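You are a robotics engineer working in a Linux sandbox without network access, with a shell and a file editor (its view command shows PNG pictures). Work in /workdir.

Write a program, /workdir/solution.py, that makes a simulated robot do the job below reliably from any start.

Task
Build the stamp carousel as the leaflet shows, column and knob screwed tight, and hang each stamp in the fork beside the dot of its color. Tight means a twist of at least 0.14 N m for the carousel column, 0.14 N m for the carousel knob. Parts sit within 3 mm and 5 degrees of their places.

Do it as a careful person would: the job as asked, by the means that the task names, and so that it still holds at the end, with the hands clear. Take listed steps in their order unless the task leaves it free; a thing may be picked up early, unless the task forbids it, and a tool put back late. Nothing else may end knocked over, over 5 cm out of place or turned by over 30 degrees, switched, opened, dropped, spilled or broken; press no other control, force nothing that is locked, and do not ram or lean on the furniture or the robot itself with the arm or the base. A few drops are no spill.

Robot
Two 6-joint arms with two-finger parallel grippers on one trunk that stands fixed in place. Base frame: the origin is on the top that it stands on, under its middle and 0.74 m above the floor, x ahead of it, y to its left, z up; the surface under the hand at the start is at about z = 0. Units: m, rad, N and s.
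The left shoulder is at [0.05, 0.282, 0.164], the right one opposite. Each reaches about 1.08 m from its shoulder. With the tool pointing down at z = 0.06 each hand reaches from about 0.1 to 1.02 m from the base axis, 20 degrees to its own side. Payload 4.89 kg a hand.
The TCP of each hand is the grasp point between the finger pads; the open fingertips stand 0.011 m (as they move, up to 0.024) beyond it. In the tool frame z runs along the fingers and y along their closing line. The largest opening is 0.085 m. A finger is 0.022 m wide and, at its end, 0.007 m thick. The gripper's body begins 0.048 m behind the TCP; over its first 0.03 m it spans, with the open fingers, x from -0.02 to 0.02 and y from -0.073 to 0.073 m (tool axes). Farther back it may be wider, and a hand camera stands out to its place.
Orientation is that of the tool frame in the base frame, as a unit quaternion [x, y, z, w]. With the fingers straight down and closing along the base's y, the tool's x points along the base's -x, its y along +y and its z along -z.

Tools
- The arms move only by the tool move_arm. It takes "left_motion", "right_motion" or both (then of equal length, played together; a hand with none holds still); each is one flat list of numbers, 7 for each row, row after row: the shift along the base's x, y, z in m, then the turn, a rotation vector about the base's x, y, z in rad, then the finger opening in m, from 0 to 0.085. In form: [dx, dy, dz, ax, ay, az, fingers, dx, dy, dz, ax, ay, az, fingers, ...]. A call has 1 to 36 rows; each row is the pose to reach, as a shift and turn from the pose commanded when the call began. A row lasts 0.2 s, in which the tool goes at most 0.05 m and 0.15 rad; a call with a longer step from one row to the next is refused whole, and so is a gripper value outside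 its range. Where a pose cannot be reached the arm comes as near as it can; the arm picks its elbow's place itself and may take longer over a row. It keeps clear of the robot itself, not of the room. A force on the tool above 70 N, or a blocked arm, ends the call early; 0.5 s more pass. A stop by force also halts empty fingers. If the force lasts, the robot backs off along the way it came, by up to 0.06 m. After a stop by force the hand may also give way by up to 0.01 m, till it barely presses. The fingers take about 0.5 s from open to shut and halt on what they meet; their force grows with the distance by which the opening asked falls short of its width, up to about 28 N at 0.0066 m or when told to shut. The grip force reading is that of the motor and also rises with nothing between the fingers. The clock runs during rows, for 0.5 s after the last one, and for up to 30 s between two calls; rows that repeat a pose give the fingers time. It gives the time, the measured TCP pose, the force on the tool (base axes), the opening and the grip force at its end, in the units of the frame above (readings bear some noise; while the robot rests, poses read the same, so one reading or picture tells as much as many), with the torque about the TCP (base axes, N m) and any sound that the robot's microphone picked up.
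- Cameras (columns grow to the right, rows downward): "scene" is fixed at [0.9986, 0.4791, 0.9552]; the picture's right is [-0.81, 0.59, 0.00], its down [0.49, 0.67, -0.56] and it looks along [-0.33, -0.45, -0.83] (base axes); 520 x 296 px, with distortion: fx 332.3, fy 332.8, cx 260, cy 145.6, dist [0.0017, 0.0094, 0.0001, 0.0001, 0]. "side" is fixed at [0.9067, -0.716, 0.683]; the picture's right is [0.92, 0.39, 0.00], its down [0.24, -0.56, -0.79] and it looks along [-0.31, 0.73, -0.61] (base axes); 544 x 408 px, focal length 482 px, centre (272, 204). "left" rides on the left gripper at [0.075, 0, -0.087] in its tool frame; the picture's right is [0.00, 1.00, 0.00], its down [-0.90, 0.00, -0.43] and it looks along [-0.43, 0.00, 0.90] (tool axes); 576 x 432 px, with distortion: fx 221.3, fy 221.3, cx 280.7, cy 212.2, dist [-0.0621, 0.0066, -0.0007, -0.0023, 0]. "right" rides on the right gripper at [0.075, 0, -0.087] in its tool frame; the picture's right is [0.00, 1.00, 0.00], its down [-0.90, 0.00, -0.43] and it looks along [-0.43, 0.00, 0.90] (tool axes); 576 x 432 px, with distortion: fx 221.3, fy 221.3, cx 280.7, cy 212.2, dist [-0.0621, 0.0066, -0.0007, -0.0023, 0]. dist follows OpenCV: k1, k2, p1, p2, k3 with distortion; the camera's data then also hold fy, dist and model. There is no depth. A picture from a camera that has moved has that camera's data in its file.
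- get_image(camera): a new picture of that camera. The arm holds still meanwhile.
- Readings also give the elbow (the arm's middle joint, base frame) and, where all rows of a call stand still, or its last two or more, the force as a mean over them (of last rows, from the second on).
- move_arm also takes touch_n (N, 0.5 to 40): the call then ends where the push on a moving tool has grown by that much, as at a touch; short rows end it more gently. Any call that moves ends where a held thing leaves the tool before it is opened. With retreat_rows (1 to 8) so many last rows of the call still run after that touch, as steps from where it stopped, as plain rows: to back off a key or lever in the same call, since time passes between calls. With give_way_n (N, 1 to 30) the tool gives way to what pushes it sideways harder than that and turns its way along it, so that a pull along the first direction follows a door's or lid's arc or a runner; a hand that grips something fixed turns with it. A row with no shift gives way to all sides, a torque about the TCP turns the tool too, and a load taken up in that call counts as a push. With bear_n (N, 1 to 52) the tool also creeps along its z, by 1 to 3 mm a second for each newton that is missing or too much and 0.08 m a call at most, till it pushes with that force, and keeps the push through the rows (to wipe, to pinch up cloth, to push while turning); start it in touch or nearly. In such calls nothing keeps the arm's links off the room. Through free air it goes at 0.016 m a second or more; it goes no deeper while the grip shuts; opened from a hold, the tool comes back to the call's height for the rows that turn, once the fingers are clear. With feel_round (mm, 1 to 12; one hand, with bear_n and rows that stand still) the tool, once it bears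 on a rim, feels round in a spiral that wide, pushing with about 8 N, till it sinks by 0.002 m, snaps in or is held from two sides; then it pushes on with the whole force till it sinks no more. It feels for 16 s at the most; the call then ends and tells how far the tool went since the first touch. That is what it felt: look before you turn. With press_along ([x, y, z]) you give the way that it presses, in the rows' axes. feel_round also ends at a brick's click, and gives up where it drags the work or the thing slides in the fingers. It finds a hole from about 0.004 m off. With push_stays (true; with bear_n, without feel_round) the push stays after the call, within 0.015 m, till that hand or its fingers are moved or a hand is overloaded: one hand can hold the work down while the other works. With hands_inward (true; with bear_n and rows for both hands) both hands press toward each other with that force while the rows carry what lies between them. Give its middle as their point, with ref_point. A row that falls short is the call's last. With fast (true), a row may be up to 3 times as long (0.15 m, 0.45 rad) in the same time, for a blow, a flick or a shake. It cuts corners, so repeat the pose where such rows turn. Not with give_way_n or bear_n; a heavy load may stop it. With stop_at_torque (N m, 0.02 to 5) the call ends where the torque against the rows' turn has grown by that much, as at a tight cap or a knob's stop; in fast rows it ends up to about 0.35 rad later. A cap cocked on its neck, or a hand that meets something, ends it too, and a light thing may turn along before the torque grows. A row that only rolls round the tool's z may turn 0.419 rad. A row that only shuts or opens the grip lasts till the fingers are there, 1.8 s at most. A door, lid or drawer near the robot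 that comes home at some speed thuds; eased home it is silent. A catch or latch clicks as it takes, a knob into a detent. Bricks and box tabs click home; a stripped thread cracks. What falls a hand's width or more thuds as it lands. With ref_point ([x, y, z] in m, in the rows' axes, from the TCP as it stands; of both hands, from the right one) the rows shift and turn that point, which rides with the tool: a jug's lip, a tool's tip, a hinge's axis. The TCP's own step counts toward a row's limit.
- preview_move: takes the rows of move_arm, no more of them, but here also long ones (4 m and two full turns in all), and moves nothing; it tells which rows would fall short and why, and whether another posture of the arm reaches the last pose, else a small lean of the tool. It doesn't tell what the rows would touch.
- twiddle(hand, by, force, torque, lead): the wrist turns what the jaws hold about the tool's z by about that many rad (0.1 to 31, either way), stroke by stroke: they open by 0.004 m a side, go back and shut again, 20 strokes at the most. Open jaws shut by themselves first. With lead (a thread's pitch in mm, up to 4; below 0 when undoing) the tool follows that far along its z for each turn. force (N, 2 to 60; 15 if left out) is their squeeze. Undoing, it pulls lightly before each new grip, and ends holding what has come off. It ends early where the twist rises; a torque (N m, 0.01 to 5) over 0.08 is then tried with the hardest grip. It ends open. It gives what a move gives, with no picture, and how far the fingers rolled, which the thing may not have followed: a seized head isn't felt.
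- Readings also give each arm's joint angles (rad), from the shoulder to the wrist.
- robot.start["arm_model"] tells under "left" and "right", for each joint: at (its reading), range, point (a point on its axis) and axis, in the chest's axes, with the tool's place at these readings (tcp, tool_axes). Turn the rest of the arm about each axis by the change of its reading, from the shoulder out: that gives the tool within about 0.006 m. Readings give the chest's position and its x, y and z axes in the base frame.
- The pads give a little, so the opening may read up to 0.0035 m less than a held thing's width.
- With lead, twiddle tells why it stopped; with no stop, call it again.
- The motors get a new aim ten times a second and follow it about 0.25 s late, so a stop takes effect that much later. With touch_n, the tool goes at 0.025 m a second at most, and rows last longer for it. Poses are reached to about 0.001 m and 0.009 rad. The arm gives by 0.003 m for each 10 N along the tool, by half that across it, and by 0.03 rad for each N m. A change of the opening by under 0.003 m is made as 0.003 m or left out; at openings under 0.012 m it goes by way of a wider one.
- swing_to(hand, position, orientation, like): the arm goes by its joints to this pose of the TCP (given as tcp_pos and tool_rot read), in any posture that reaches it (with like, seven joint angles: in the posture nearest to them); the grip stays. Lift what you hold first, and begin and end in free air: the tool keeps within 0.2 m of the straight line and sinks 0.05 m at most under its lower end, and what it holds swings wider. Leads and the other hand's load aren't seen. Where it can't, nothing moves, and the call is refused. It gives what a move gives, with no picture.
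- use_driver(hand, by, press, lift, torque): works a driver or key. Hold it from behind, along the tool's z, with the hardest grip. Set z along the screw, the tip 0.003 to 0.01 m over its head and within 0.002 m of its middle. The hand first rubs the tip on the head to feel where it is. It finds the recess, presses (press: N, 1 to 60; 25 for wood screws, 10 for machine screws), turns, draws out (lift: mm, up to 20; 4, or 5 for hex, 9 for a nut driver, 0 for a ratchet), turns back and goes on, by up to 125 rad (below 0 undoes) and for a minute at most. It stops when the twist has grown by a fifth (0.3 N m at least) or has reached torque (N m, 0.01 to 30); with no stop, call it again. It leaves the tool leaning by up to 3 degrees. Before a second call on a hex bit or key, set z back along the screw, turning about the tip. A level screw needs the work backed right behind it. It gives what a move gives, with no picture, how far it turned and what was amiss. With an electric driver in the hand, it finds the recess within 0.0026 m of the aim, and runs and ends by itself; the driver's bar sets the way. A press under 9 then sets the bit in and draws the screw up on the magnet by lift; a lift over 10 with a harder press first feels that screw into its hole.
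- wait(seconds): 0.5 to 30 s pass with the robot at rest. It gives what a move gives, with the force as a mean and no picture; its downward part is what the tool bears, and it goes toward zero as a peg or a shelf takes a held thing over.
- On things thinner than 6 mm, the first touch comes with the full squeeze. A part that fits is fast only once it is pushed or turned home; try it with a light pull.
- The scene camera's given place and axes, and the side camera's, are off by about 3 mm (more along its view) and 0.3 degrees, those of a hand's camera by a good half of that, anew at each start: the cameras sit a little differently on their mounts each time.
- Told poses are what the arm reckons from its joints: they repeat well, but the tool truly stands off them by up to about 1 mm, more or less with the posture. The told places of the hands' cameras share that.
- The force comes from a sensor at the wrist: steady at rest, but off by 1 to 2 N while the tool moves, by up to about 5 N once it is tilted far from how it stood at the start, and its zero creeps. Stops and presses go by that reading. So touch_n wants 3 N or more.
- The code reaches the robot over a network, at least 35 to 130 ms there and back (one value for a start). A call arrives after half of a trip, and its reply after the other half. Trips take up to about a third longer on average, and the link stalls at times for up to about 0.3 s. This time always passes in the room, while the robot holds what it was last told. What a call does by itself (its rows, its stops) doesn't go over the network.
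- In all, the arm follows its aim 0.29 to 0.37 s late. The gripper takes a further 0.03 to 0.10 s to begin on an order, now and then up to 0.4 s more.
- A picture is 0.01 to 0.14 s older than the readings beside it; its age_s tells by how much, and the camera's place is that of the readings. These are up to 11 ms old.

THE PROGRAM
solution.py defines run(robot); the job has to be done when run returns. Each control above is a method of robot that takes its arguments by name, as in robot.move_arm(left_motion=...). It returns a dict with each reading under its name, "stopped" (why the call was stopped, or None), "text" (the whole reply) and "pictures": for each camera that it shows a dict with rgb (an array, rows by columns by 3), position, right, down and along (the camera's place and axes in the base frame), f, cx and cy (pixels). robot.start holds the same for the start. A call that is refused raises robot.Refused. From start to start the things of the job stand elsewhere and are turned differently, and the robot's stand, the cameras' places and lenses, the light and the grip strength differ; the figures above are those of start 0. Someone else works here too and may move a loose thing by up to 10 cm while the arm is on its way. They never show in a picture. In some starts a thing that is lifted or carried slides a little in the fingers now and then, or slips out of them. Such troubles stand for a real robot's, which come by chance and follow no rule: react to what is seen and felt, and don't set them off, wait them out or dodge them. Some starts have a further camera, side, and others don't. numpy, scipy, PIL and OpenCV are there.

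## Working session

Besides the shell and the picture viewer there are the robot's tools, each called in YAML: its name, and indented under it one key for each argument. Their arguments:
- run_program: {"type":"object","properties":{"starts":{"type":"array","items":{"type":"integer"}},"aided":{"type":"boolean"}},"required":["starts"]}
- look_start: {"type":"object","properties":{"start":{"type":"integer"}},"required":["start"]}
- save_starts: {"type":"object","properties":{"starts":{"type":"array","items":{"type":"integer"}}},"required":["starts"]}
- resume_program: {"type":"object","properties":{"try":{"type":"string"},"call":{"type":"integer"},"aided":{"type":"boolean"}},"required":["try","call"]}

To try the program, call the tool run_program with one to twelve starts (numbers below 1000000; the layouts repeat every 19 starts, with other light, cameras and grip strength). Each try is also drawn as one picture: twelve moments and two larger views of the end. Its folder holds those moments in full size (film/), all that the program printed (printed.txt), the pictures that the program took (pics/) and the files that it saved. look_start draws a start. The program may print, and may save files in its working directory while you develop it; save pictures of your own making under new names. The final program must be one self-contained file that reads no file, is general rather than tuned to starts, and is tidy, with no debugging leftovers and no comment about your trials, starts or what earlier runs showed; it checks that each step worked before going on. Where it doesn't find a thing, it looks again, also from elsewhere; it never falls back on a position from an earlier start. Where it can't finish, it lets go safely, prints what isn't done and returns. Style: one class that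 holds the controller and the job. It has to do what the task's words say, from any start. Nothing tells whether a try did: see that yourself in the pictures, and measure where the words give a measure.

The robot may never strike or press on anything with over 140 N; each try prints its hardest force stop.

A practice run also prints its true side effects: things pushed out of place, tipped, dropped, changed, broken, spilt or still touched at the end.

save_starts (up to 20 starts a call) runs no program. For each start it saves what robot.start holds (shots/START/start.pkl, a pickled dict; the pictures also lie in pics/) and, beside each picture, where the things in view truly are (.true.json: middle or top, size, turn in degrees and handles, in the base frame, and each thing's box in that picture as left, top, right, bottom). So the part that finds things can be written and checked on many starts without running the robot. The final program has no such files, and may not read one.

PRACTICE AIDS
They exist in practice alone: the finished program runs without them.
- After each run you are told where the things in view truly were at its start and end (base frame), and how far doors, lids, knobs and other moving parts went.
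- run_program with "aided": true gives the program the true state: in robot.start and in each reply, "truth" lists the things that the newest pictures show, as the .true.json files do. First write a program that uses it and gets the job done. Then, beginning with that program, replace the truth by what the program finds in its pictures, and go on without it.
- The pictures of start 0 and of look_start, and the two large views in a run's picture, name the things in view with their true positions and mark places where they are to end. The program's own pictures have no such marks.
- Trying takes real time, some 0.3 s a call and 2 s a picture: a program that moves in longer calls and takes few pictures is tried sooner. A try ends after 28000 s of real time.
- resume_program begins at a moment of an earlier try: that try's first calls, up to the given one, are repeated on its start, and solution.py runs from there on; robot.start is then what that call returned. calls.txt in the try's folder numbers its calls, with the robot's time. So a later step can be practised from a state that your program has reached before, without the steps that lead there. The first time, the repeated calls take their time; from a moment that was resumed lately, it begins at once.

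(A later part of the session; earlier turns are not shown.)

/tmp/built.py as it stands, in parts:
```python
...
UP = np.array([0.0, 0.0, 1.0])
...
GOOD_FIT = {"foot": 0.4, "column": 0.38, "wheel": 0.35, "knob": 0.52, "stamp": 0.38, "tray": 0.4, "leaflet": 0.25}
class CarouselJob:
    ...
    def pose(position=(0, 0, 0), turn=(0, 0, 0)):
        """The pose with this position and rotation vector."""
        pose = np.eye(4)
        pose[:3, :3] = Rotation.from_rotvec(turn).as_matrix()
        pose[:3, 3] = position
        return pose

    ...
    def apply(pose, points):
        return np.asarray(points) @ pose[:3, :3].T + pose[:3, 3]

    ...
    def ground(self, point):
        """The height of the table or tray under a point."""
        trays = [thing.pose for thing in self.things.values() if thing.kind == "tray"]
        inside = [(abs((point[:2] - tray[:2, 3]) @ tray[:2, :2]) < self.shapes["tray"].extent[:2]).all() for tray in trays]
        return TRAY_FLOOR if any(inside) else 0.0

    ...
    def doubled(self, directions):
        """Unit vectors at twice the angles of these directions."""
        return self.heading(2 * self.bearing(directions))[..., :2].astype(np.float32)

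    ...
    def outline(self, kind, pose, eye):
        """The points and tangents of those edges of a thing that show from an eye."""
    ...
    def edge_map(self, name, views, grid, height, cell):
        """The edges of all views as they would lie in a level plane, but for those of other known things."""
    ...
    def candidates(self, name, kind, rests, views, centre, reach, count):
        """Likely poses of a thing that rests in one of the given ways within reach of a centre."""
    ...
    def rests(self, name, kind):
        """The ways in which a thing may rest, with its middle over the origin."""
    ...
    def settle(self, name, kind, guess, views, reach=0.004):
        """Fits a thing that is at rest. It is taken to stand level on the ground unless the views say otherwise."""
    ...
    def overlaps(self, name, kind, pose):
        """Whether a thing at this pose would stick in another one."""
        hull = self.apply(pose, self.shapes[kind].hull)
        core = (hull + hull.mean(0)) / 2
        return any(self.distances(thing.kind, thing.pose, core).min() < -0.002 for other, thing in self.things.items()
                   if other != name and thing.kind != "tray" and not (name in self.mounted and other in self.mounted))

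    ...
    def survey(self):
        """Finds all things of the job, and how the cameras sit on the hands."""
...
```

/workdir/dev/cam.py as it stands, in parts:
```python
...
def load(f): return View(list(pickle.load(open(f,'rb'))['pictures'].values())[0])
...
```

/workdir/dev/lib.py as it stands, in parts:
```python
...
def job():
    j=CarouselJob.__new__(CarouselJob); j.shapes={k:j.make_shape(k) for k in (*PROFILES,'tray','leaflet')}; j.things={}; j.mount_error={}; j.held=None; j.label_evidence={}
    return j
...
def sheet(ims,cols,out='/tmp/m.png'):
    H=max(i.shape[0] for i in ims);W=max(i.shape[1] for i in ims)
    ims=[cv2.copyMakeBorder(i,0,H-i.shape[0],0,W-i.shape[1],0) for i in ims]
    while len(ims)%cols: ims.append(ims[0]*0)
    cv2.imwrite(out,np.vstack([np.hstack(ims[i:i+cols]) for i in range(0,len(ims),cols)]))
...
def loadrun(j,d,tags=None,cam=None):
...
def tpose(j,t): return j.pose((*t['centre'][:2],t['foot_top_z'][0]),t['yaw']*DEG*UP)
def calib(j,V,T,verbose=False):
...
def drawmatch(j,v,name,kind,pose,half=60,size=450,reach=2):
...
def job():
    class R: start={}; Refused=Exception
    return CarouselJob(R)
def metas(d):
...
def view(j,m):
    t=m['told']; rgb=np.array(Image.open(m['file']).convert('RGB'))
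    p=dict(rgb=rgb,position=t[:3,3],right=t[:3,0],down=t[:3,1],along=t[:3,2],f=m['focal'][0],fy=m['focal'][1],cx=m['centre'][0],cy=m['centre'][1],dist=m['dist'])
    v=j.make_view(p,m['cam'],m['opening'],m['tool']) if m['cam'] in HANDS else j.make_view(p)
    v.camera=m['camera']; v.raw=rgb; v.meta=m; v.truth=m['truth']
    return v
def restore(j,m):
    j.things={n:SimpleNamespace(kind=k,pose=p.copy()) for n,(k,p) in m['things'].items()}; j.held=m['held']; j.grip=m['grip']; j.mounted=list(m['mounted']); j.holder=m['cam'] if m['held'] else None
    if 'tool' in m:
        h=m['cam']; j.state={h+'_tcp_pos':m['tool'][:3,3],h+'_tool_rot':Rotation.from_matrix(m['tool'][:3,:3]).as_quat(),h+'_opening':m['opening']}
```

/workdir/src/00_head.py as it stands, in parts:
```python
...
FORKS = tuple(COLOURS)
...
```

```bash
cd /workdir && cat dev/lib.py && cat dev/t29.py && cat dev/mock.py && ls runs | tr '\n' ' '
```

```text
import glob,pickle,numpy as np,cv2,time,os
from types import SimpleNamespace
src=''.join(open(f).read() for f in sorted(glob.glob('/workdir/src/[0-8]*.py')))
open('/tmp/built.py','w').write(src)
import sys; sys.path.insert(0,'/tmp')
from built import *
NAMES=dict(paid='red',copy='blue',draft='yellow',posted='green',entered='white',overdue='orange',filed='purple',void='black')
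MOUNT=np.eye(4); MOUNT[:3,3]=[.075,0,-.087]; a=np.array([-.4234,0,.906]); MOUNT[:3,:3]=np.c_[[0,1,0],np.cross(a,[0,1,0]),a]
def job():
    j=CarouselJob.__new__(CarouselJob); j.shapes={k:j.make_shape(k) for k in (*PROFILES,'tray','leaflet')}; j.things={}; j.mount_error={}; j.held=None; j.label_evidence={}
    return j
def tname(n):
    w=n.split()
    return w[1] if w[0]=='carousel' else (n if w[1]=='tray' else NAMES[w[0]])
def loadview(j,f,opening=.085):
    r=pickle.load(open(f,'rb')); c,p=list(r['pictures'].items())[0]
    if c in HANDS:
        v=j.make_view(p); tool=r['tool'] if 'tool' in r else v.told@np.linalg.inv(MOUNT)
        v=j.make_view(p,c,r.get('opening',opening),tool); v.tool=tool
    else: v=j.make_view(p)
    v.raw=p['rgb']; v.truth={tname(t['name']):t for t in r.get('truth',[])}; v.file=f
    return v
def draw(j,v,items,scale=2,crop=None,gain=1.3):
    im=(255*(v.raw[:,:,::-1]/255.)**(1/gain)).astype(np.uint8)
    im=cv2.resize(im,None,fx=scale,fy=scale,interpolation=cv2.INTER_CUBIC)
    cs,_=cv2.findContours(cv2.resize(v.free,None,fx=scale,fy=scale,interpolation=cv2.INTER_NEAREST),cv2.RETR_LIST,cv2.CHAIN_APPROX_SIMPLE); cv2.drawContours(im,cs,-1,(255,128,0),1)
    for name,kind,pose in items:
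        P,T=j.outline(kind,pose,v.camera[:3,3])
        if not len(P): continue
        s=j.in_sight(v,P,name); uv=(j.project(v,P[s])[0]+.5)*scale-.5
        for u in uv: cv2.circle(im,(int(u[0]*16),int(u[1]*16)),12,(255,0,255) if kind!='stamp' else (255,255,0),-1,cv2.LINE_AA,4)
    if crop is not None:
        x0,y0,x1,y1=[int(c*scale) for c in crop]; im=cv2.copyMakeBorder(im,2000,2000,2000,2000,0)[y0+2000:y1+2000,x0+2000:x1+2000]
    return im.copy()
def around(j,v,kind,pose,half):
    c=j.project(v,j.apply(pose,j.shapes[kind].middle)[None])[0][0].round(); return (c[0]-half,c[1]-half,c[0]+half,c[1]+half)
def sheet(ims,cols,out='/tmp/m.png'):
    H=max(i.shape[0] for i in ims);W=max(i.shape[1] for i in ims)
    ims=[cv2.copyMakeBorder(i,0,H-i.shape[0],0,W-i.shape[1],0) for i in ims]
    while len(ims)%cols: ims.append(ims[0]*0)
    cv2.imwrite(out,np.vstack([np.hstack(ims[i:i+cols]) for i in range(0,len(ims),cols)]))
from PIL import Image
def loadrun(j,d,tags=None,cam=None):
    meta=pickle.load(open(f'/workdir/runs/{d}/meta.pkl','rb'))
    files=[f for f in sorted(glob.glob(f'/workdir/runs/{d}/pics/*.png'),key=lambda f:int(os.path.basename(f).split('_')[0])) if not os.path.basename(f).startswith('000')]
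    assert len(files)>=len(meta),(len(files),len(meta))
    V=[]; T={}
    for m,f in zip(meta,files):
        tr={tname(t['name']):t for t in m['truth'] or []}; T.update(tr)
        if tags and m['tag'] not in tags or cam and m['cam']!=cam: continue
        p=dict(m['picture'],rgb=np.array(Image.open(f).convert('RGB')))
        v=j.make_view(p,m['cam'],m['opening'],m['tool']) if m['cam'] in HANDS else j.make_view(p)
        v.raw=p['rgb']; v.truth=tr; v.tag=m['tag']; v.meta=m; v.file=f; v.known=dict(T); V.append(v)
    return V,T
import json
def layout(s):
    T={}
    for f in glob.glob(f'/workdir/shots/{s}/pics/*.true.json'):
        for t in json.load(open(f))['things']: T[tname(t['name'])]=t
    return T
def tpose(j,t): return j.pose((*t['centre'][:2],t['foot_top_z'][0]),t['yaw']*DEG*UP)
def calib(j,V,T,verbose=False):
    for h in HANDS:
        F=[v for v in V if v.hand==h and v.tag=='foot']
        if len(F)<4: continue
        keep=j.things; j.things={'foot':SimpleNamespace(kind='foot',pose=tpose(j,T['foot']))}
        j.calibrate(h,F); e=j.mount_error[h]
        for v in V:
            if v.hand==h: v.camera=v.told@e
        j.foot=getattr(j,'foot',{}); j.foot[h]=j.things['foot'].pose
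        if verbose: print(h,len(F),'cam',(e[:3,3]*1000).round(2),(Rotation.from_matrix(e[:3,:3]).as_rotvec()/DEG).round(2),'foot err',((j.things['foot'].pose[:2,3]-T['foot']['centre'][:2])*1000).round(2))
        j.things=keep
def drawmatch(j,v,name,kind,pose,half=60,size=450,reach=2):
    sc=size/2/half; crop=around(j,v,kind,pose,half); im=draw(j,v,[],sc,crop)
    m=j.match_edges(v,name,kind,pose,reach)
    if m is None: return im
    uv=j.project(v,m.points)[0]; q=j.project(v,m.points+m.slopes*(m.offsets/(m.slopes**2).sum(1))[:,None])[0]
    for a,b,c in zip(uv,q,m.clarity):
        a=((a-crop[:2]+.5)*sc*16).astype(int); b=((b-crop[:2]+.5)*sc*16).astype(int)
        cv2.circle(im,tuple(a),14,(255,0,255),-1,cv2.LINE_AA,4)
        if c>0: cv2.line(im,tuple(a),tuple(b),(0,int(255*min(1,c*1.5)),int(255*(1-c))),1,cv2.LINE_AA,4)
    return im

def job():
    class R: start={}; Refused=Exception
    return CarouselJob(R)
def metas(d):
    M=[]
    with open(f'/workdir/runs/{d}/meta.pkl','rb') as f:
        while True:
            try: M.append(pickle.load(f))
            except EOFError: break
    files=[f for f in sorted(glob.glob(f'/workdir/runs/{d}/pics/*.png'),key=lambda f:int(os.path.basename(f).split('_')[0])) if not os.path.basename(f).startswith('000')]
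    T={}
    for m,f in zip(M,files):
        m['file']=f; T.update(m['truth']); m['known']=dict(T)
    return M
def view(j,m):
    t=m['told']; rgb=np.array(Image.open(m['file']).convert('RGB'))
    p=dict(rgb=rgb,position=t[:3,3],right=t[:3,0],down=t[:3,1],along=t[:3,2],f=m['focal'][0],fy=m['focal'][1],cx=m['centre'][0],cy=m['centre'][1],dist=m['dist'])
    v=j.make_view(p,m['cam'],m['opening'],m['tool']) if m['cam'] in HANDS else j.make_view(p)
    v.camera=m['camera']; v.raw=rgb; v.meta=m; v.truth=m['truth']
    return v
def restore(j,m):
    j.things={n:SimpleNamespace(kind=k,pose=p.copy()) for n,(k,p) in m['things'].items()}; j.held=m['held']; j.grip=m['grip']; j.mounted=list(m['mounted']); j.holder=m['cam'] if m['held'] else None
    if 'tool' in m:
        h=m['cam']; j.state={h+'_tcp_pos':m['tool'][:3,3],h+'_tool_rot':Rotation.from_matrix(m['tool'][:3,:3]).as_quat(),h+'_opening':m['opening']}
from lib import *
import built
j=job()
for k in built.GOOD_FIT: built.GOOD_FIT[k]=.1
def report(d,regions,T):
    out=''
    for names,kind in ((["wheel"],"wheel"),(FORKS,"stamp"),(["column"],"column"),(["knob"],"knob")):
        found=sorted([r for c,V in regions for r in j.search(None,kind,V,c,.28,6+len(names))],key=lambda r:-r[0]); tr={}; fl=[]
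        for s,P in found:
            mid=j.apply(P,j.shapes[kind].middle); n=min([n for n in names if n in T],key=lambda n:np.linalg.norm(T[n]['centre']-mid)); e=np.linalg.norm((T[n]['centre']-mid)[:2])
            if e<.007 and n not in tr: tr[n]=(s,P,e)
            elif e>.03: fl.append(s)
        for n,(s,P,e) in tr.items(): j.things[n]=SimpleNamespace(kind=kind,pose=P)
        out+=f' {kind} {len(tr)} '+(f'{min(s for s,_,_ in tr.values()):.2f}' if tr else '')+f'/{max(fl+[0]):.2f}'
    print(d,out,flush=True)
for d in sys.argv[1:]:
    j.things={}; j.mounted=[]; j.held=None
    if d.startswith('015'):
        M=metas(d); F=[m for m in M if 'find_parts' in m['tag']][:8]; restore(j,F[0]); T=M[-1]['known'] if 0 else [m for m in M if 'find_parts' in m['tag']][-1]['known']; V=[view(j,m) for m in F]
    else:
        V,T=loadrun(j,d); calib(j,V,T); V=[v for v in V if v.tag=='tray']
        for n in ('stamp tray','wheel tray','foot'): j.things[n]=SimpleNamespace(kind=n.split()[-1],pose=tpose(j,T[n]))
    cs=[np.array(T[n]['centre'])*(1,1,0) for n in ('stamp tray','wheel tray')]
    report(d,[(c,[v for v in V if (v.camera[1,3]>0.02)==(c[1]>0)]) for c in cs],T)
from lib import *
import traceback
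class Refused(Exception): pass
class Bot:
    Refused=Refused
    def __init__(s,st): s.start={k:v for k,v in st.items() if k!='pictures'}; s.s=dict(s.start,stopped=None,text=''); s.t=0; s.worst=(1,'')
    def move_arm(s,**k):
        j=s.j; h='left' if 'left_motion' in k else 'right'; rows=np.array(k[h+'_motion']).reshape(-1,7); assert len(rows)<=36
        d=np.diff(np.vstack([np.zeros(7),rows]),axis=0); assert np.linalg.norm(d[:,:3],axis=1).max()<.0501
        s.t+=len(rows)*.2+.6; T=j.tool(h); s.s=dict(s.s,stopped=None)
        if 'stop_at_torque' in k: s.s['stopped']='torque'; return s.s
        P=np.array([j.pose(T[:3,3]+r[:3],r[3:6])@j.pose(turn=Rotation.from_matrix(T[:3,:3]).as_rotvec()) for r in rows])
        if 'touch_n' in k and j.held:
            n=j.held; z=(P[-1]@j.grip); lo=j.apply(z,j.shapes[j.things[n].kind].points)[:,2].min(); fl=j.ground(z[:3,3])
            if n in SEATS and np.linalg.norm(z[:2,3]-j.things['foot'].pose[:2,3])<.003: fl=SEATS[n][1]; lo=z[2,3]
            if lo<fl: P[-1,2,3]+=fl-lo; s.s['stopped']='touch'
        if 'touch_n' not in k and len(rows)>4:
            ig=[n for n in j.things if np.linalg.norm((j.middle(n)-P[0,:3,3])[:2])<.04 or np.linalg.norm((j.middle(n)-P[-1,:3,3])[:2])<.04]
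            g=j.clearance(h,P,j.opening(h),ig).min()
            if g<s.worst[0]: s.worst=(round(float(g),3),h,traceback.extract_stack()[-5].name,j.step)
        s.s[h+'_tcp_pos']=P[-1,:3,3]; s.s[h+'_tool_rot']=Rotation.from_matrix(P[-1,:3,:3]).as_quat()
        w=rows[-1,6]
        if w==0:
            n=j.held or min((n for n in j.things if j.things[n].kind in GRIPS),key=lambda n:j.distances(j.things[n].kind,j.things[n].pose,j.apply(P[-1],[(0,0,.02)]))[0]); w=GRIPS[j.things[n].kind][0]
        s.s[h+'_opening']=w; return s.s
    def twiddle(s,**k): s.t+=80; return dict(s.s,text='too hard')
class Mock(CarouselJob):
    step=''
    def photograph(s,c): s.robot.t+=2; return 1
    def track(s,n,v): return True
    def track_others(s,n,v): pass
    def fit(s,n,k,g,*a): return g,.9
    def check_grip(s,v): pass
    def turn_to_label(s,n,v): return True
    def take(s,h,n,g,*a):
        s.step=n; t=s.stances(h,g)[4]/DEG; s.log.append(f'{n[:3]}:{h[0]}'+(f'{t:.0f}' if abs(t)>1 else '')+(f'[{r*1000:.0f}]' if (r:=s.room(h,n,g[None])[0])<.005 else '')); return super().take(h,n,g,*a)
    def view_of(s,h,p,a,d):
        v=super().view_of(h,p,a,d)
        if v is None: s.log.append(f'NOVIEW({h},{len(s.viewpoints(h,p,a,d))},{s.clearance(h,s.tool(h),.085):.3f})')
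        return v
    def seek(s,n): raise RuntimeError('seek')
    def route(s,h,g,o,alone=False):
        r=super().route(h,g,o,alone)
        if r is None and os.environ.get('V'):
            a,b=s.stances(h,[s.tool(h),g]); print('noroute',h,s.step,a.round(2),b.round(2),s.clearance(h,np.array([s.tool(h),g]),o).round(3))
            for rise in (0,.15):
                c=np.array([a,a,b,b]); c[1:3,2]=max(a[2],b[2])+rise; w=s.tool_poses(np.vstack([s.steps(p,q,.04,.3) for p,q in zip(c,c[1:])]))
                print((s.clearance(h,w,o)*1000).astype(int),(s.clearance(h,w,o,('leaflet',))*1000).astype(int).min())
            print('other',s.stances('left',s.tool('left')).round(2),s.between_arms(h,np.array([s.tool(h),g]),s.tool('left')[None]))
            for sh in (0,1):
              for inw in (0,.25,.45):
                c=(a,b)[sh]; hub=np.r_[c[:2]+inw*(s.shoulder(h)[:2]-c[:2]),.24,c[3],0,0]; w=s.tool_poses(s.steps(c,hub,.04,.3)); print(sh,inw,(s.clearance(h,w,o)*1000).astype(int),s.between_arms(h,w,s.tool('left')[None]).min().round(3))
            raise SystemExit
        return r
    def plan(s,n,hands,leans,goals,ignore=()):
        r=super().plan(n,hands,leans,goals,ignore)
        if os.environ.get('P')==n:
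            G,_=s.grasps(n,leans); inv=np.linalg.inv(s.things[n].pose)
            print(n,leans,s.middle(n).round(3),round(s.bearing(s.things[n].pose[:3,2])/DEG),r and (r.hand,r.goal[:2,3].round(2)),[(h,round(s.room(h,n,G).max(),3),round(s.room(h,n,G,('leaflet',)).max(),3),round(s.room(h,n,goals[:,None]@inv@G[::3],ignore).max(),3)) for h in hands])
            s.cnt=getattr(s,'cnt',0)+1
            if s.cnt>int(os.environ.get('N',5)): raise SystemExit
        return r
    def park(s,h,o):
        super().park(h,o); s.log.append('P'+h[0] if h in s.parked else 'NOPARK')
    def survey(s):
        for h in HANDS: s.glide(h,s.raised(s.tool(h),.378-s.tool(h)[2,3]))
        s.robot.worst=(1,'')
        for h in HANDS[::-1]: s.log.append(str(len(s.look_round(h,s.middle('foot'),0,3,.34)+s.look_round(h,s.middle('foot'),45*DEG,4,.24))))
        for n in ('first tray','second tray'): s.log.append(str(len(s.look_round(s.nearest_hand(s.middle(n)),s.middle(n),45*DEG,4,.34))))
if __name__=='__main__':
  K=pickle.load(open('known.pkl','rb')) if os.path.exists('known.pkl') else {}
  LF=pickle.load(open('/tmp/LF.pkl','rb'))
  for L in map(int,sys.argv[1:]):
    t0=time.time(); b=Bot(pickle.load(open(f'/workdir/shots/{L}/start.pkl','rb'))); j=Mock(b); b.j=j; j.log=[]; T=layout(L)
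    for n,t in T.items():
        kind='tray' if 'tray' in n else 'stamp' if n in FORKS else n; pose=tpose(j,t)
        if kind=='column' and t['tilt']>20: pose=j.pose((*t['centre'][:2],0),{0:-67,1:-158,6:27,9:-108,10:-128,12:133,18:91}.get(L,t['yaw'])*DEG*UP)@j.pose((-.048,0,.0185),(0,t['tilt']*DEG,0))
        j.things[{'stamp tray':'first tray','wheel tray':'second tray'}.get(n,n)]=SimpleNamespace(kind=kind,pose=pose)
    if L in LF: j.things['leaflet']=SimpleNamespace(kind='leaflet',pose=LF[L])
    if L in K: j.things=K[L]
    j.work(); print(L,' '.join(j.log),'| worst',b.worst,f't={b.t:.0f} cpu={time.time()-t0:.0f}',flush=True)
002_start1 003_start0 004_start0 005_start0 006_start4 007_start4 008_start4 009_start13 009_start20 009_start21 009_start22 009_start23 009_start24 010_start4 011_start4 012_start4 013_start4 014_start38 014_start39 014_start40 014_start41 014_start44 014_start47 014_start48 014_start50 014_start51 014_start52 014_start54 014_start56 015_start0 015_start21 015_start4 015_start44 015_start48 015_start50 016_start14 016_start21 016_start48 017_start48 
```

```bash
cd /workdir/dev && cat > t31.py <<'E'
from lib import *
import built
j=job()
for k in built.GOOD_FIT: built.GOOD_FIT[k]=.1
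ims=[]
for d in sys.argv[1:]:
    M=metas(d); F=[m for m in M if 'find_parts' in m['tag']][:8]; restore(j,F[0]); T=[m for m in M if 'find_parts' in m['tag']][-1]['known']; V=[view(j,m) for m in F]
    after=[m for m in M if 'column' in m['things']][0]['things']
    j.things.update({n:SimpleNamespace(kind=k,pose=p) for n,(k,p) in after.items() if k in('stamp','wheel')})
    c=np.array(T['stamp tray']['centre'])*(1,1,0); 
    VV=[V[:4],V[4:]]; VV=min(VV,key=lambda v:np.linalg.norm(np.mean([x.camera[:3,3] for x in v],0)-c))
    t=T['column']; print(d,t['centre'],t['tilt'])
    for g in j.candidates(None,'column',j.rests(None,'column'),VV,c,.28,7):
        g[2,3]+=j.ground(g[:3,3])-.002
        e0=j.apply(g,j.shapes['column'].middle)-t['centre']
        p,s=j.settle(None,'column',g,VV); e=j.apply(p,j.shapes['column'].middle)-t['centre']
        print('   ',(e0*1000).round(0),round(s,2),(e*1000).round(1),round(np.degrees(np.arccos(p[2,2]))),j.overlaps(None,'column',p))
        if np.linalg.norm(e)<.03: ims+=[drawmatch(j,v,'column','column',p,50,380) for v in VV]
sheet(ims[:16],4)
E
python t31.py 015_start0 015_start44 015_start48 015_start50
```

```text
015_start0 [0.456, 0.303, 0.014] 95
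    [ 4. 77. 38.] 0.34 [ 4.3 77.6 38.3] 0 False
    [317. -19.   1.] 0.36 [321.3 -17.9   1.3] 87 False
    [319. -34.   1.] 0.28 [320.2 -34.1   0.8] 90 False
    [317.  84.   1.] 0.25 [323.9  85.2  -2.8] 84 False
    [ 317. -121.    1.] 0.24 [ 324.3 -121.1    0.6] 81 False
    [   7. -121.    5.] 0.21 [   8.2 -119.6    6.5] 91 False
    [319.  -1.   1.] 0.28 [321.3  -1.2   0.9] 87 False
015_start44 [0.487, 0.294, 0.014] 95
    [-32. 103.  38.] 0.35 [-31.6 105.6  41.5] 3 False
    [288.  -4.   1.] 0.3 [295.2  -4.9   1.9] 84 False
    [-77.  76.   5.] 0.2 [-80.3  75.3   1.5] 84 False
    [286.  98.   1.] 0.19 [289.9  99.3   3.6] 86 False
    [286. -19.   1.] 0.21 [290.8 -20.1   2.3] 84 False
    [288.  11.   1.] 0.21 [291.5  11.5   1.3] 84 False
    [286. 128.   1.] 0.18 [292.3 127.3   1.5] 82 False
015_start48 [0.431, 0.306, 0.019] 89
    [-1. -0.  0.] 0.5 [-1.   1.3  0.8] 88 False
    [342. -28.  -4.] 0.33 [350.6 -29.2  -4.9] 84 False
    [342. -45.  -4.] 0.33 [350.  -44.4  -2.7] 85 False
    [54. 32. 33.] 0.38 [55.1 28.5 33.3] 0 False
    [342.  72.  -4.] 0.22 [344.5  74.3  -2.3] 90 False
    [342. 102.  -4.] 0.26 [350.7 102.9  -4.3] 84 False
    [  49. -143.    0.] 0.15 [ 4.950e+01 -1.416e+02 -1.000e-01] 88 False
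015_start50 [0.428, 0.263, 0.014] 95
    [296. -35.   1.] 0.37 [301.5 -35.8   1.1] 84 False/workdir/dev/t31.py:17: RuntimeWarning: invalid value encountered in arccos
  print('   ',(e0*1000).round(0),round(s,2),(e*1000).round(1),round(np.degrees(np.arccos(p[2,2]))),j.overlaps(None,'column',p))
Traceback (most recent call last):
  File "/workdir/dev/t31.py", line 17, in <module>
    print('   ',(e0*1000).round(0),round(s,2),(e*1000).round(1),round(np.degrees(np.arccos(p[2,2]))),j.overlaps(None,'column',p))
                                                                ~~~~~^^^^^^^^^^^^^^^^^^^^^^^^^^^^^^^
ValueError: cannot convert float NaN to integer
```

```bash
cd /workdir/dev && cat > t32.py <<'E'
from lib import *
import built
j=job()
ims=[]
for d in sys.argv[1:]:
    M=metas(d); F=[m for m in M if 'find_parts' in m['tag']][:8]; restore(j,F[0]); T=[m for m in M if 'find_parts' in m['tag']][-1]['known']; V=[view(j,m) for m in F]
    after=[m for m in M if 'column' in m['things']][0]['things']
    print(d,[v.hand for v in V],[v.camera[:3,3].round(2) for v in V])
    j.things.update({n:SimpleNamespace(kind=k,pose=p) for n,(k,p) in after.items() if k in('stamp','wheel')})
    c=np.array(T['column']['centre'])*(1,1,0); VV=V[:4]
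    ax=(np.arange(200)-100)*.002; grid=np.dstack(np.meshgrid(ax+c[0],ax+c[1]))
    E=j.edge_map(None,VV,grid,.016,.002); ims.append(cv2.resize(cv2.cvtColor((np.clip(np.linalg.norm(E,axis=-1),0,1)*255).astype(np.uint8),cv2.COLOR_GRAY2BGR),None,fx=2,fy=2))
    P=after['column'][1]
    ims+=[drawmatch(j,v,'column','column',P,50,400) for v in VV[:3]]
sheet(ims,4)
E
python t32.py 015_start0 015_start44 015_start50
```

```text
015_start0 ['left', 'left', 'left', 'left', 'right', 'right', 'right', 'right'] [array([0.64, 0.2 , 0.31]), array([0.46, 0.2 , 0.31]), array([0.46, 0.39, 0.31]), array([0.64, 0.39, 0.31]), array([ 0.62, -0.16,  0.31]), array([ 0.44, -0.16,  0.31]), array([ 0.43, -0.35,  0.31]), array([ 0.62, -0.35,  0.31])]
015_start44 ['left', 'left', 'left', 'left', 'right', 'right', 'right', 'right'] [array([0.64, 0.4 , 0.32]), array([0.46, 0.39, 0.32]), array([0.46, 0.21, 0.31]), array([0.65, 0.21, 0.32]), array([ 0.63, -0.32,  0.31]), array([ 0.44, -0.32,  0.31]), array([ 0.45, -0.13,  0.31]), array([ 0.63, -0.13,  0.31])]
015_start50 ['left', 'left', 'left', 'left', 'right', 'right', 'right', 'right'] [array([0.6 , 0.14, 0.31]), array([0.41, 0.14, 0.31]), array([0.41, 0.33, 0.31]), array([0.6 , 0.33, 0.31]), array([ 0.6 , -0.33,  0.31]), array([ 0.41, -0.33,  0.31]), array([ 0.42, -0.15,  0.31]), array([ 0.6 , -0.15,  0.31])]
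```

View /tmp/m.png

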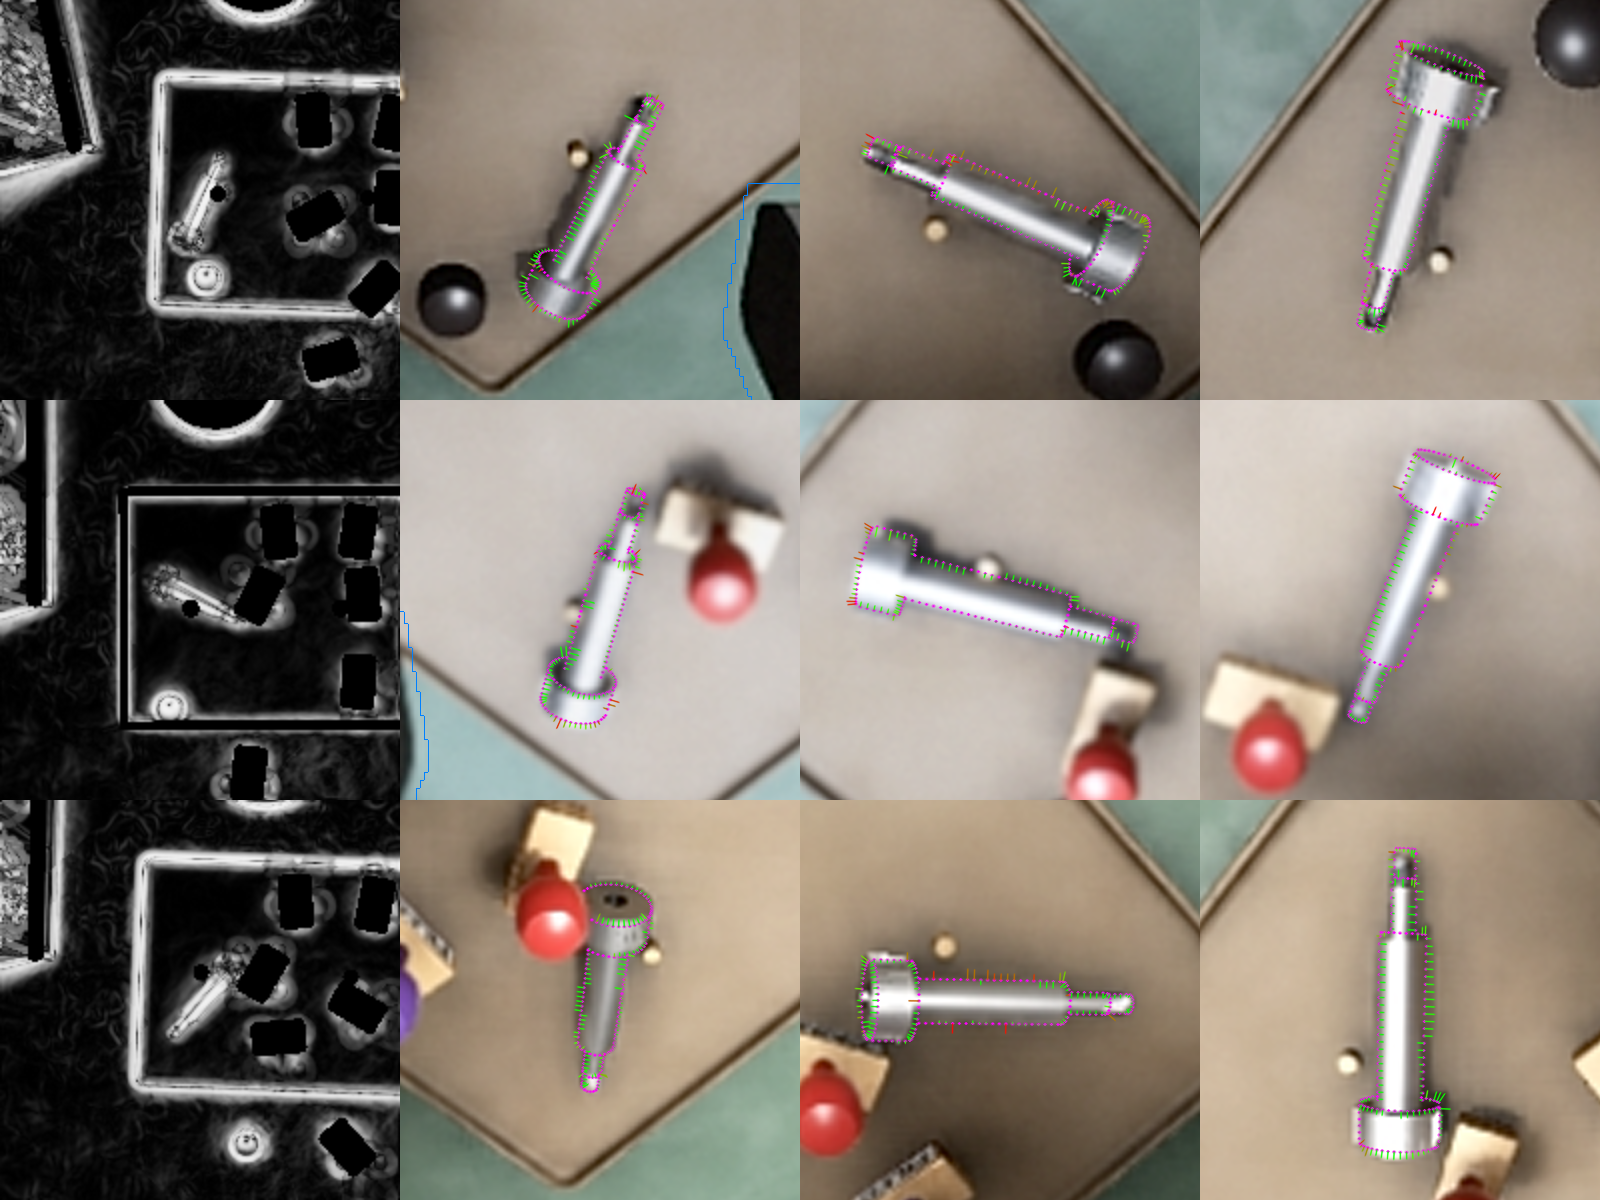

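```bash
cd /workdir/dev && cat > t33.py <<'E'
from lib import *
import built
j=job()
for d in sys.argv[1:]:
    M=metas(d); F=[m for m in M if 'find_parts' in m['tag']][:8]; restore(j,F[0]); T=[m for m in M if 'find_parts' in m['tag']][-1]['known']; V=[view(j,m) for m in F]
    after=[m for m in M if 'column' in m['things']][0]['things']
    j.things.update({n:SimpleNamespace(kind=k,pose=p) for n,(k,p) in after.items() if k in('stamp','wheel')})
    c=np.array(T['stamp tray']['centre'])*(1,1,0); VV=V[:4]; t=T['column']
    C=j.candidates(None,'column',j.rests(None,'column'),VV,c,.28,40)
    print(d,[(i,(1000*(j.apply(g,j.shapes['column'].middle)-t['centre'])).round()) for i,g in enumerate(C) if np.linalg.norm((j.apply(g,j.shapes['column'].middle)-t['centre'])[:2])<.03])
    r=j.rests(None,'column')[5]; P,Tn=j.outline('column',r,3*UP); print(len(P)); print((P@r[:3,:3]*1000).round(1)[::6])
E
python t33.py 015_start0 015_start44 015_start50 | head -60
```

```text
015_start0 [(9, array([ 2., -1.,  3.]))]
138
[[  1.7   0.  -49.3]
 [ -3.5  10.9 -49.3]
 [ -2.   -9.5 -49.3]
 [-19.3  12.1 -35.3]
 [-26.1   2.1 -35.3]
 [-22.5  -9.5 -35.3]
 [-18.2   4.9  21.2]
 [-16.7  -6.3  21.2]
 [-15.9  -1.5  38.2]
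 [-15.8   0.   47.2]
 [-12.3  14.  -43.4]
 [-12.3 -14.  -43.4]
 [-12.3   7.7 -29.1]
 [-12.3   7.7 -14.4]
 [-12.3   7.7   0.4]
 [-12.3   7.7  15.1]
 [-12.3  -7.7 -26.7]
 [-12.3  -7.7 -11.9]
 [-12.3  -7.7   2.8]
 [-12.3  -7.7  17.6]
 [-12.3   3.9  32.2]
 [-12.3  -3.9  29.7]
 [-12.3   3.5  43.9]]
015_start44 [(39, array([-24.,  -1.,   3.]))]
138
[[  1.7   0.  -49.3]
 [ -3.5  10.9 -49.3]
 [ -2.   -9.5 -49.3]
 [-19.3  12.1 -35.3]
 [-26.1   2.1 -35.3]
 [-22.5  -9.5 -35.3]
 [-18.2   4.9  21.2]
 [-16.7  -6.3  21.2]
 [-15.9  -1.5  38.2]
 [-15.8   0.   47.2]
 [-12.3  14.  -43.4]
 [-12.3 -14.  -43.4]
 [-12.3   7.7 -29.1]
 [-12.3   7.7 -14.4]
 [-12.3   7.7   0.4]
 [-12.3   7.7  15.1]
 [-12.3  -7.7 -26.7]
 [-12.3  -7.7 -11.9]
 [-12.3  -7.7   2.8]
 [-12.3  -7.7  17.6]
 [-12.3   3.9  32.2]
 [-12.3  -3.9  29.7]
 [-12.3   3.5  43.9]]
015_start50 [(7, array([1., 0., 3.]))]
138
[[  1.7   0.  -49.3]
 [ -3.5  10.9 -49.3]
 [ -2.   -9.5 -49.3]
 [-19.3  12.1 -35.3]
 [-26.1   2.1 -35.3]
 [-22.5  -9.5 -35.3]
 [-18.2   4.9  21.2]
 [-16.7  -6.3  21.2]
```

```bash
cd /workdir/dev && cat > mkcol.py <<'E'
from lib import *
j=job(); out=[]
for d in sorted(os.listdir('/workdir/runs')):
    if d[:3] not in('014','015'): continue
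    j.things={}; j.mounted=[]; j.held=None; j.mount_error={}
    try:
      if d.startswith('015'):
        M=metas(d); F=[m for m in M if 'find_parts' in m['tag']][:8]; restore(j,F[0]); T=[m for m in M if 'find_parts' in m['tag']][-1]['known']; V=[view(j,m) for m in F]
      else:
        V,T=loadrun(j,d); calib(j,V,T); V=[v for v in V if v.tag=='tray']
        for n in ('stamp tray','wheel tray','foot'): j.things[n]=SimpleNamespace(kind=n.split()[-1],pose=tpose(j,T[n]))
    except Exception as e: print(d,repr(e)[:80]); continue
    R=[]
    for n in ('stamp tray','wheel tray'):
        c=np.array(T[n]['centre'])*(1,1,0); R.append((c,[v for v in V if np.linalg.norm((v.camera[:3,3]-c)[:2])<.22]))
    print(d,len(V),[len(r[1]) for r in R],T['column']['tilt'])
    out.append((d,dict(j.things),R,T))
pickle.dump(out,open('/tmp/survey.pkl','wb'))
E
python mkcol.py; ls -la /tmp/survey.pkl
```

```text
014_start38 8 [4, 4] 95
014_start39 8 [4, 4] 95
014_start40 8 [4, 4] 0
014_start41 0 [0, 0] 92
014_start44 8 [4, 4] 95
014_start47 8 [4, 4] 95
014_start48 4 [4, 0] 89
014_start50 8 [4, 4] 95
014_start51 KeyError('stamp tray')
014_start52 0 [0, 0] 95
014_start54 0 [0, 0] 92
014_start56 8 [4, 4] 96
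015_start0 8 [4, 4] 95
015_start21 8 [4, 4] 0
015_start4 8 [4, 4] 0
015_start44 8 [4, 4] 95
015_start48 8 [4, 4] 89
015_start50 8 [4, 4] 95
-rw-r--r-- 1 agent agent 967952042 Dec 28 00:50 /tmp/survey.pkl
```

```bash
cd /workdir/dev && cat > t34.py <<'E'
from lib import *
j=job(); D=pickle.load(open('/tmp/survey.pkl','rb'))
def cands(self, name, kind, rests, views, centre, reach, count, mode):
        radius = self.shapes[kind].radius
        cell = float(np.clip(radius / 25, min(0.0025, reach / 50), 0.008))
        size, border = 2 * int(reach / cell) + 1, int(3 * radius / cell) + 1
        axis = (np.arange(size + 2 * border) - border - size // 2) * cell
        grid = np.dstack(np.meshgrid(axis + centre[0], axis + centre[1]))
        scores = np.zeros((len(rests), size, size), np.float32)
        for score, rest in zip(scores, rests):
            points, tangents = self.outline(kind, rest, 3 * UP)
            if 'level' in mode: k=abs(tangents[:,2])<.5; points,tangents=points[k],tangents[k]
            if 'uniq' in mode: k=np.unique(np.round(points[:,:2]/.004),axis=0,return_index=True)[1]; points,tangents=points[k],tangents[k]
            chosen = np.random.default_rng(0).permutation(len(points))[:90]
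            for point, probe in zip(points[chosen], self.doubled(tangents[chosen])):
                level = round(point[2] / 0.004)
                if level not in maps:
                    maps[level] = self.edge_map(name, views, grid, level * 0.004, cell)
                m=maps[level]
                if 'blur' in mode:
                    if (level,1) not in maps: maps[level,1]=cv2.GaussianBlur(m,(0,0),1.0)
                    m=maps[level,1]
                column, row = np.round(point[:2] / cell).astype(int) + border
                s=-(m[row:row + size, column:column + size] @ probe)
                score += (np.maximum(s,0) if 'pos' in mode else s)/len(chosen)
                if 'neg' in mode:
                    column, row = np.round(point[:2]*2.2 / cell).astype(int) + border
                    score += .5*np.minimum(m[row:row + size, column:column + size] @ probe,0)/len(chosen)
        best = scores.max(0)
        rows, columns = np.nonzero(best >= cv2.dilate(best, np.ones((7, 7), np.uint8)))
        order = np.argsort(-best[rows, columns])[:count]
        return [(best[row,column],self.pose((*grid[row + border, column + border], 0)) @ rests[scores[:, row, column].argmax()])
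                for row, column in zip(rows[order], columns[order])]
for d,things,R,T in D:
    t=T['column']
    if t['tilt']<20 or not R[0][1]: continue
    j.things=dict(things)
    for n in (*FORKS,'wheel','knob'):
        if n in T: j.things[n]=SimpleNamespace(kind='stamp' if n in FORKS else n,pose=tpose(j,T[n]))
    maps={}; o=d
    for mode in ('','uniq','uniq pos','uniq level','uniq level pos','uniq level neg'):
        C=cands(j,None,'column',j.rests(None,'column'),R[0][1],R[0][0],.28,60,mode)
        e=[np.linalg.norm((j.apply(g,j.shapes['column'].middle)-t['centre'])[:2]) for s,g in C]
        i=next((i for i,x in enumerate(e) if x<.008),None); f=next(s for (s,g),x in zip(C,e) if x>.03)
        o+=f' | {i} {C[i][0] if i is not None else 0:.2f}/{f:.2f}'
    print(o,flush=True)
E
time python t34.py
```

```text
014_start38 | 1 0.36/0.37 | 0 0.43/0.37 | 0 0.53/0.48 | 0 0.50/0.43 | 0 0.57/0.53 | 0 0.44/0.39
014_start39 | 1 0.39/0.33 | 1 0.46/0.34 | None 0.00/0.42 | 1 0.53/0.41 | 1 0.60/0.48 | 1 0.49/0.40
014_start44 | 53 0.24/0.33 | 1 0.34/0.36 | 0 0.42/0.41 | 1 0.40/0.41 | 0 0.47/0.46 | 3 0.36/0.39
014_start47 | 0 0.39/0.34 | 0 0.43/0.34 | 2 0.50/0.51 | 0 0.49/0.49 | 2 0.55/0.63 | 0 0.45/0.38
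014_start48 | 0 0.38/0.34 | 0 0.44/0.37 | 0 0.50/0.50 | None 0.00/0.52 | None 0.00/0.61 | None 0.00/0.38
014_start50 | 1 0.35/0.37 | 0 0.43/0.35 | 0 0.52/0.43 | 0 0.51/0.44 | 0 0.58/0.48 | 0 0.46/0.40
014_start56 | 0 0.38/0.36 | 0 0.42/0.35 | None 0.00/0.52 | 1 0.49/0.50 | 2 0.54/0.63 | 0 0.44/0.38
015_start0 | 8 0.30/0.34 | 0 0.36/0.32 | 2 0.47/0.52 | 1 0.46/0.47 | 2 0.54/0.63 | 0 0.38/0.35
015_start44 | 41 0.23/0.35 | 3 0.27/0.31 | 17 0.34/0.45 | 7 0.34/0.43 | 20 0.39/0.56 | 3 0.31/0.37
015_start48 | 0 0.37/0.35 | 0 0.43/0.33 | 0 0.45/0.44 | 0 0.54/0.47 | 1 0.55/0.56 | 0 0.49/0.33
015_start50 | 6 0.33/0.36 | 0 0.44/0.32 | 0 0.50/0.44 | 0 0.54/0.40 | 0 0.57/0.52 | 0 0.49/0.36
real	0m43.251s
user	0m43.086s
sys	0m0.944s
```

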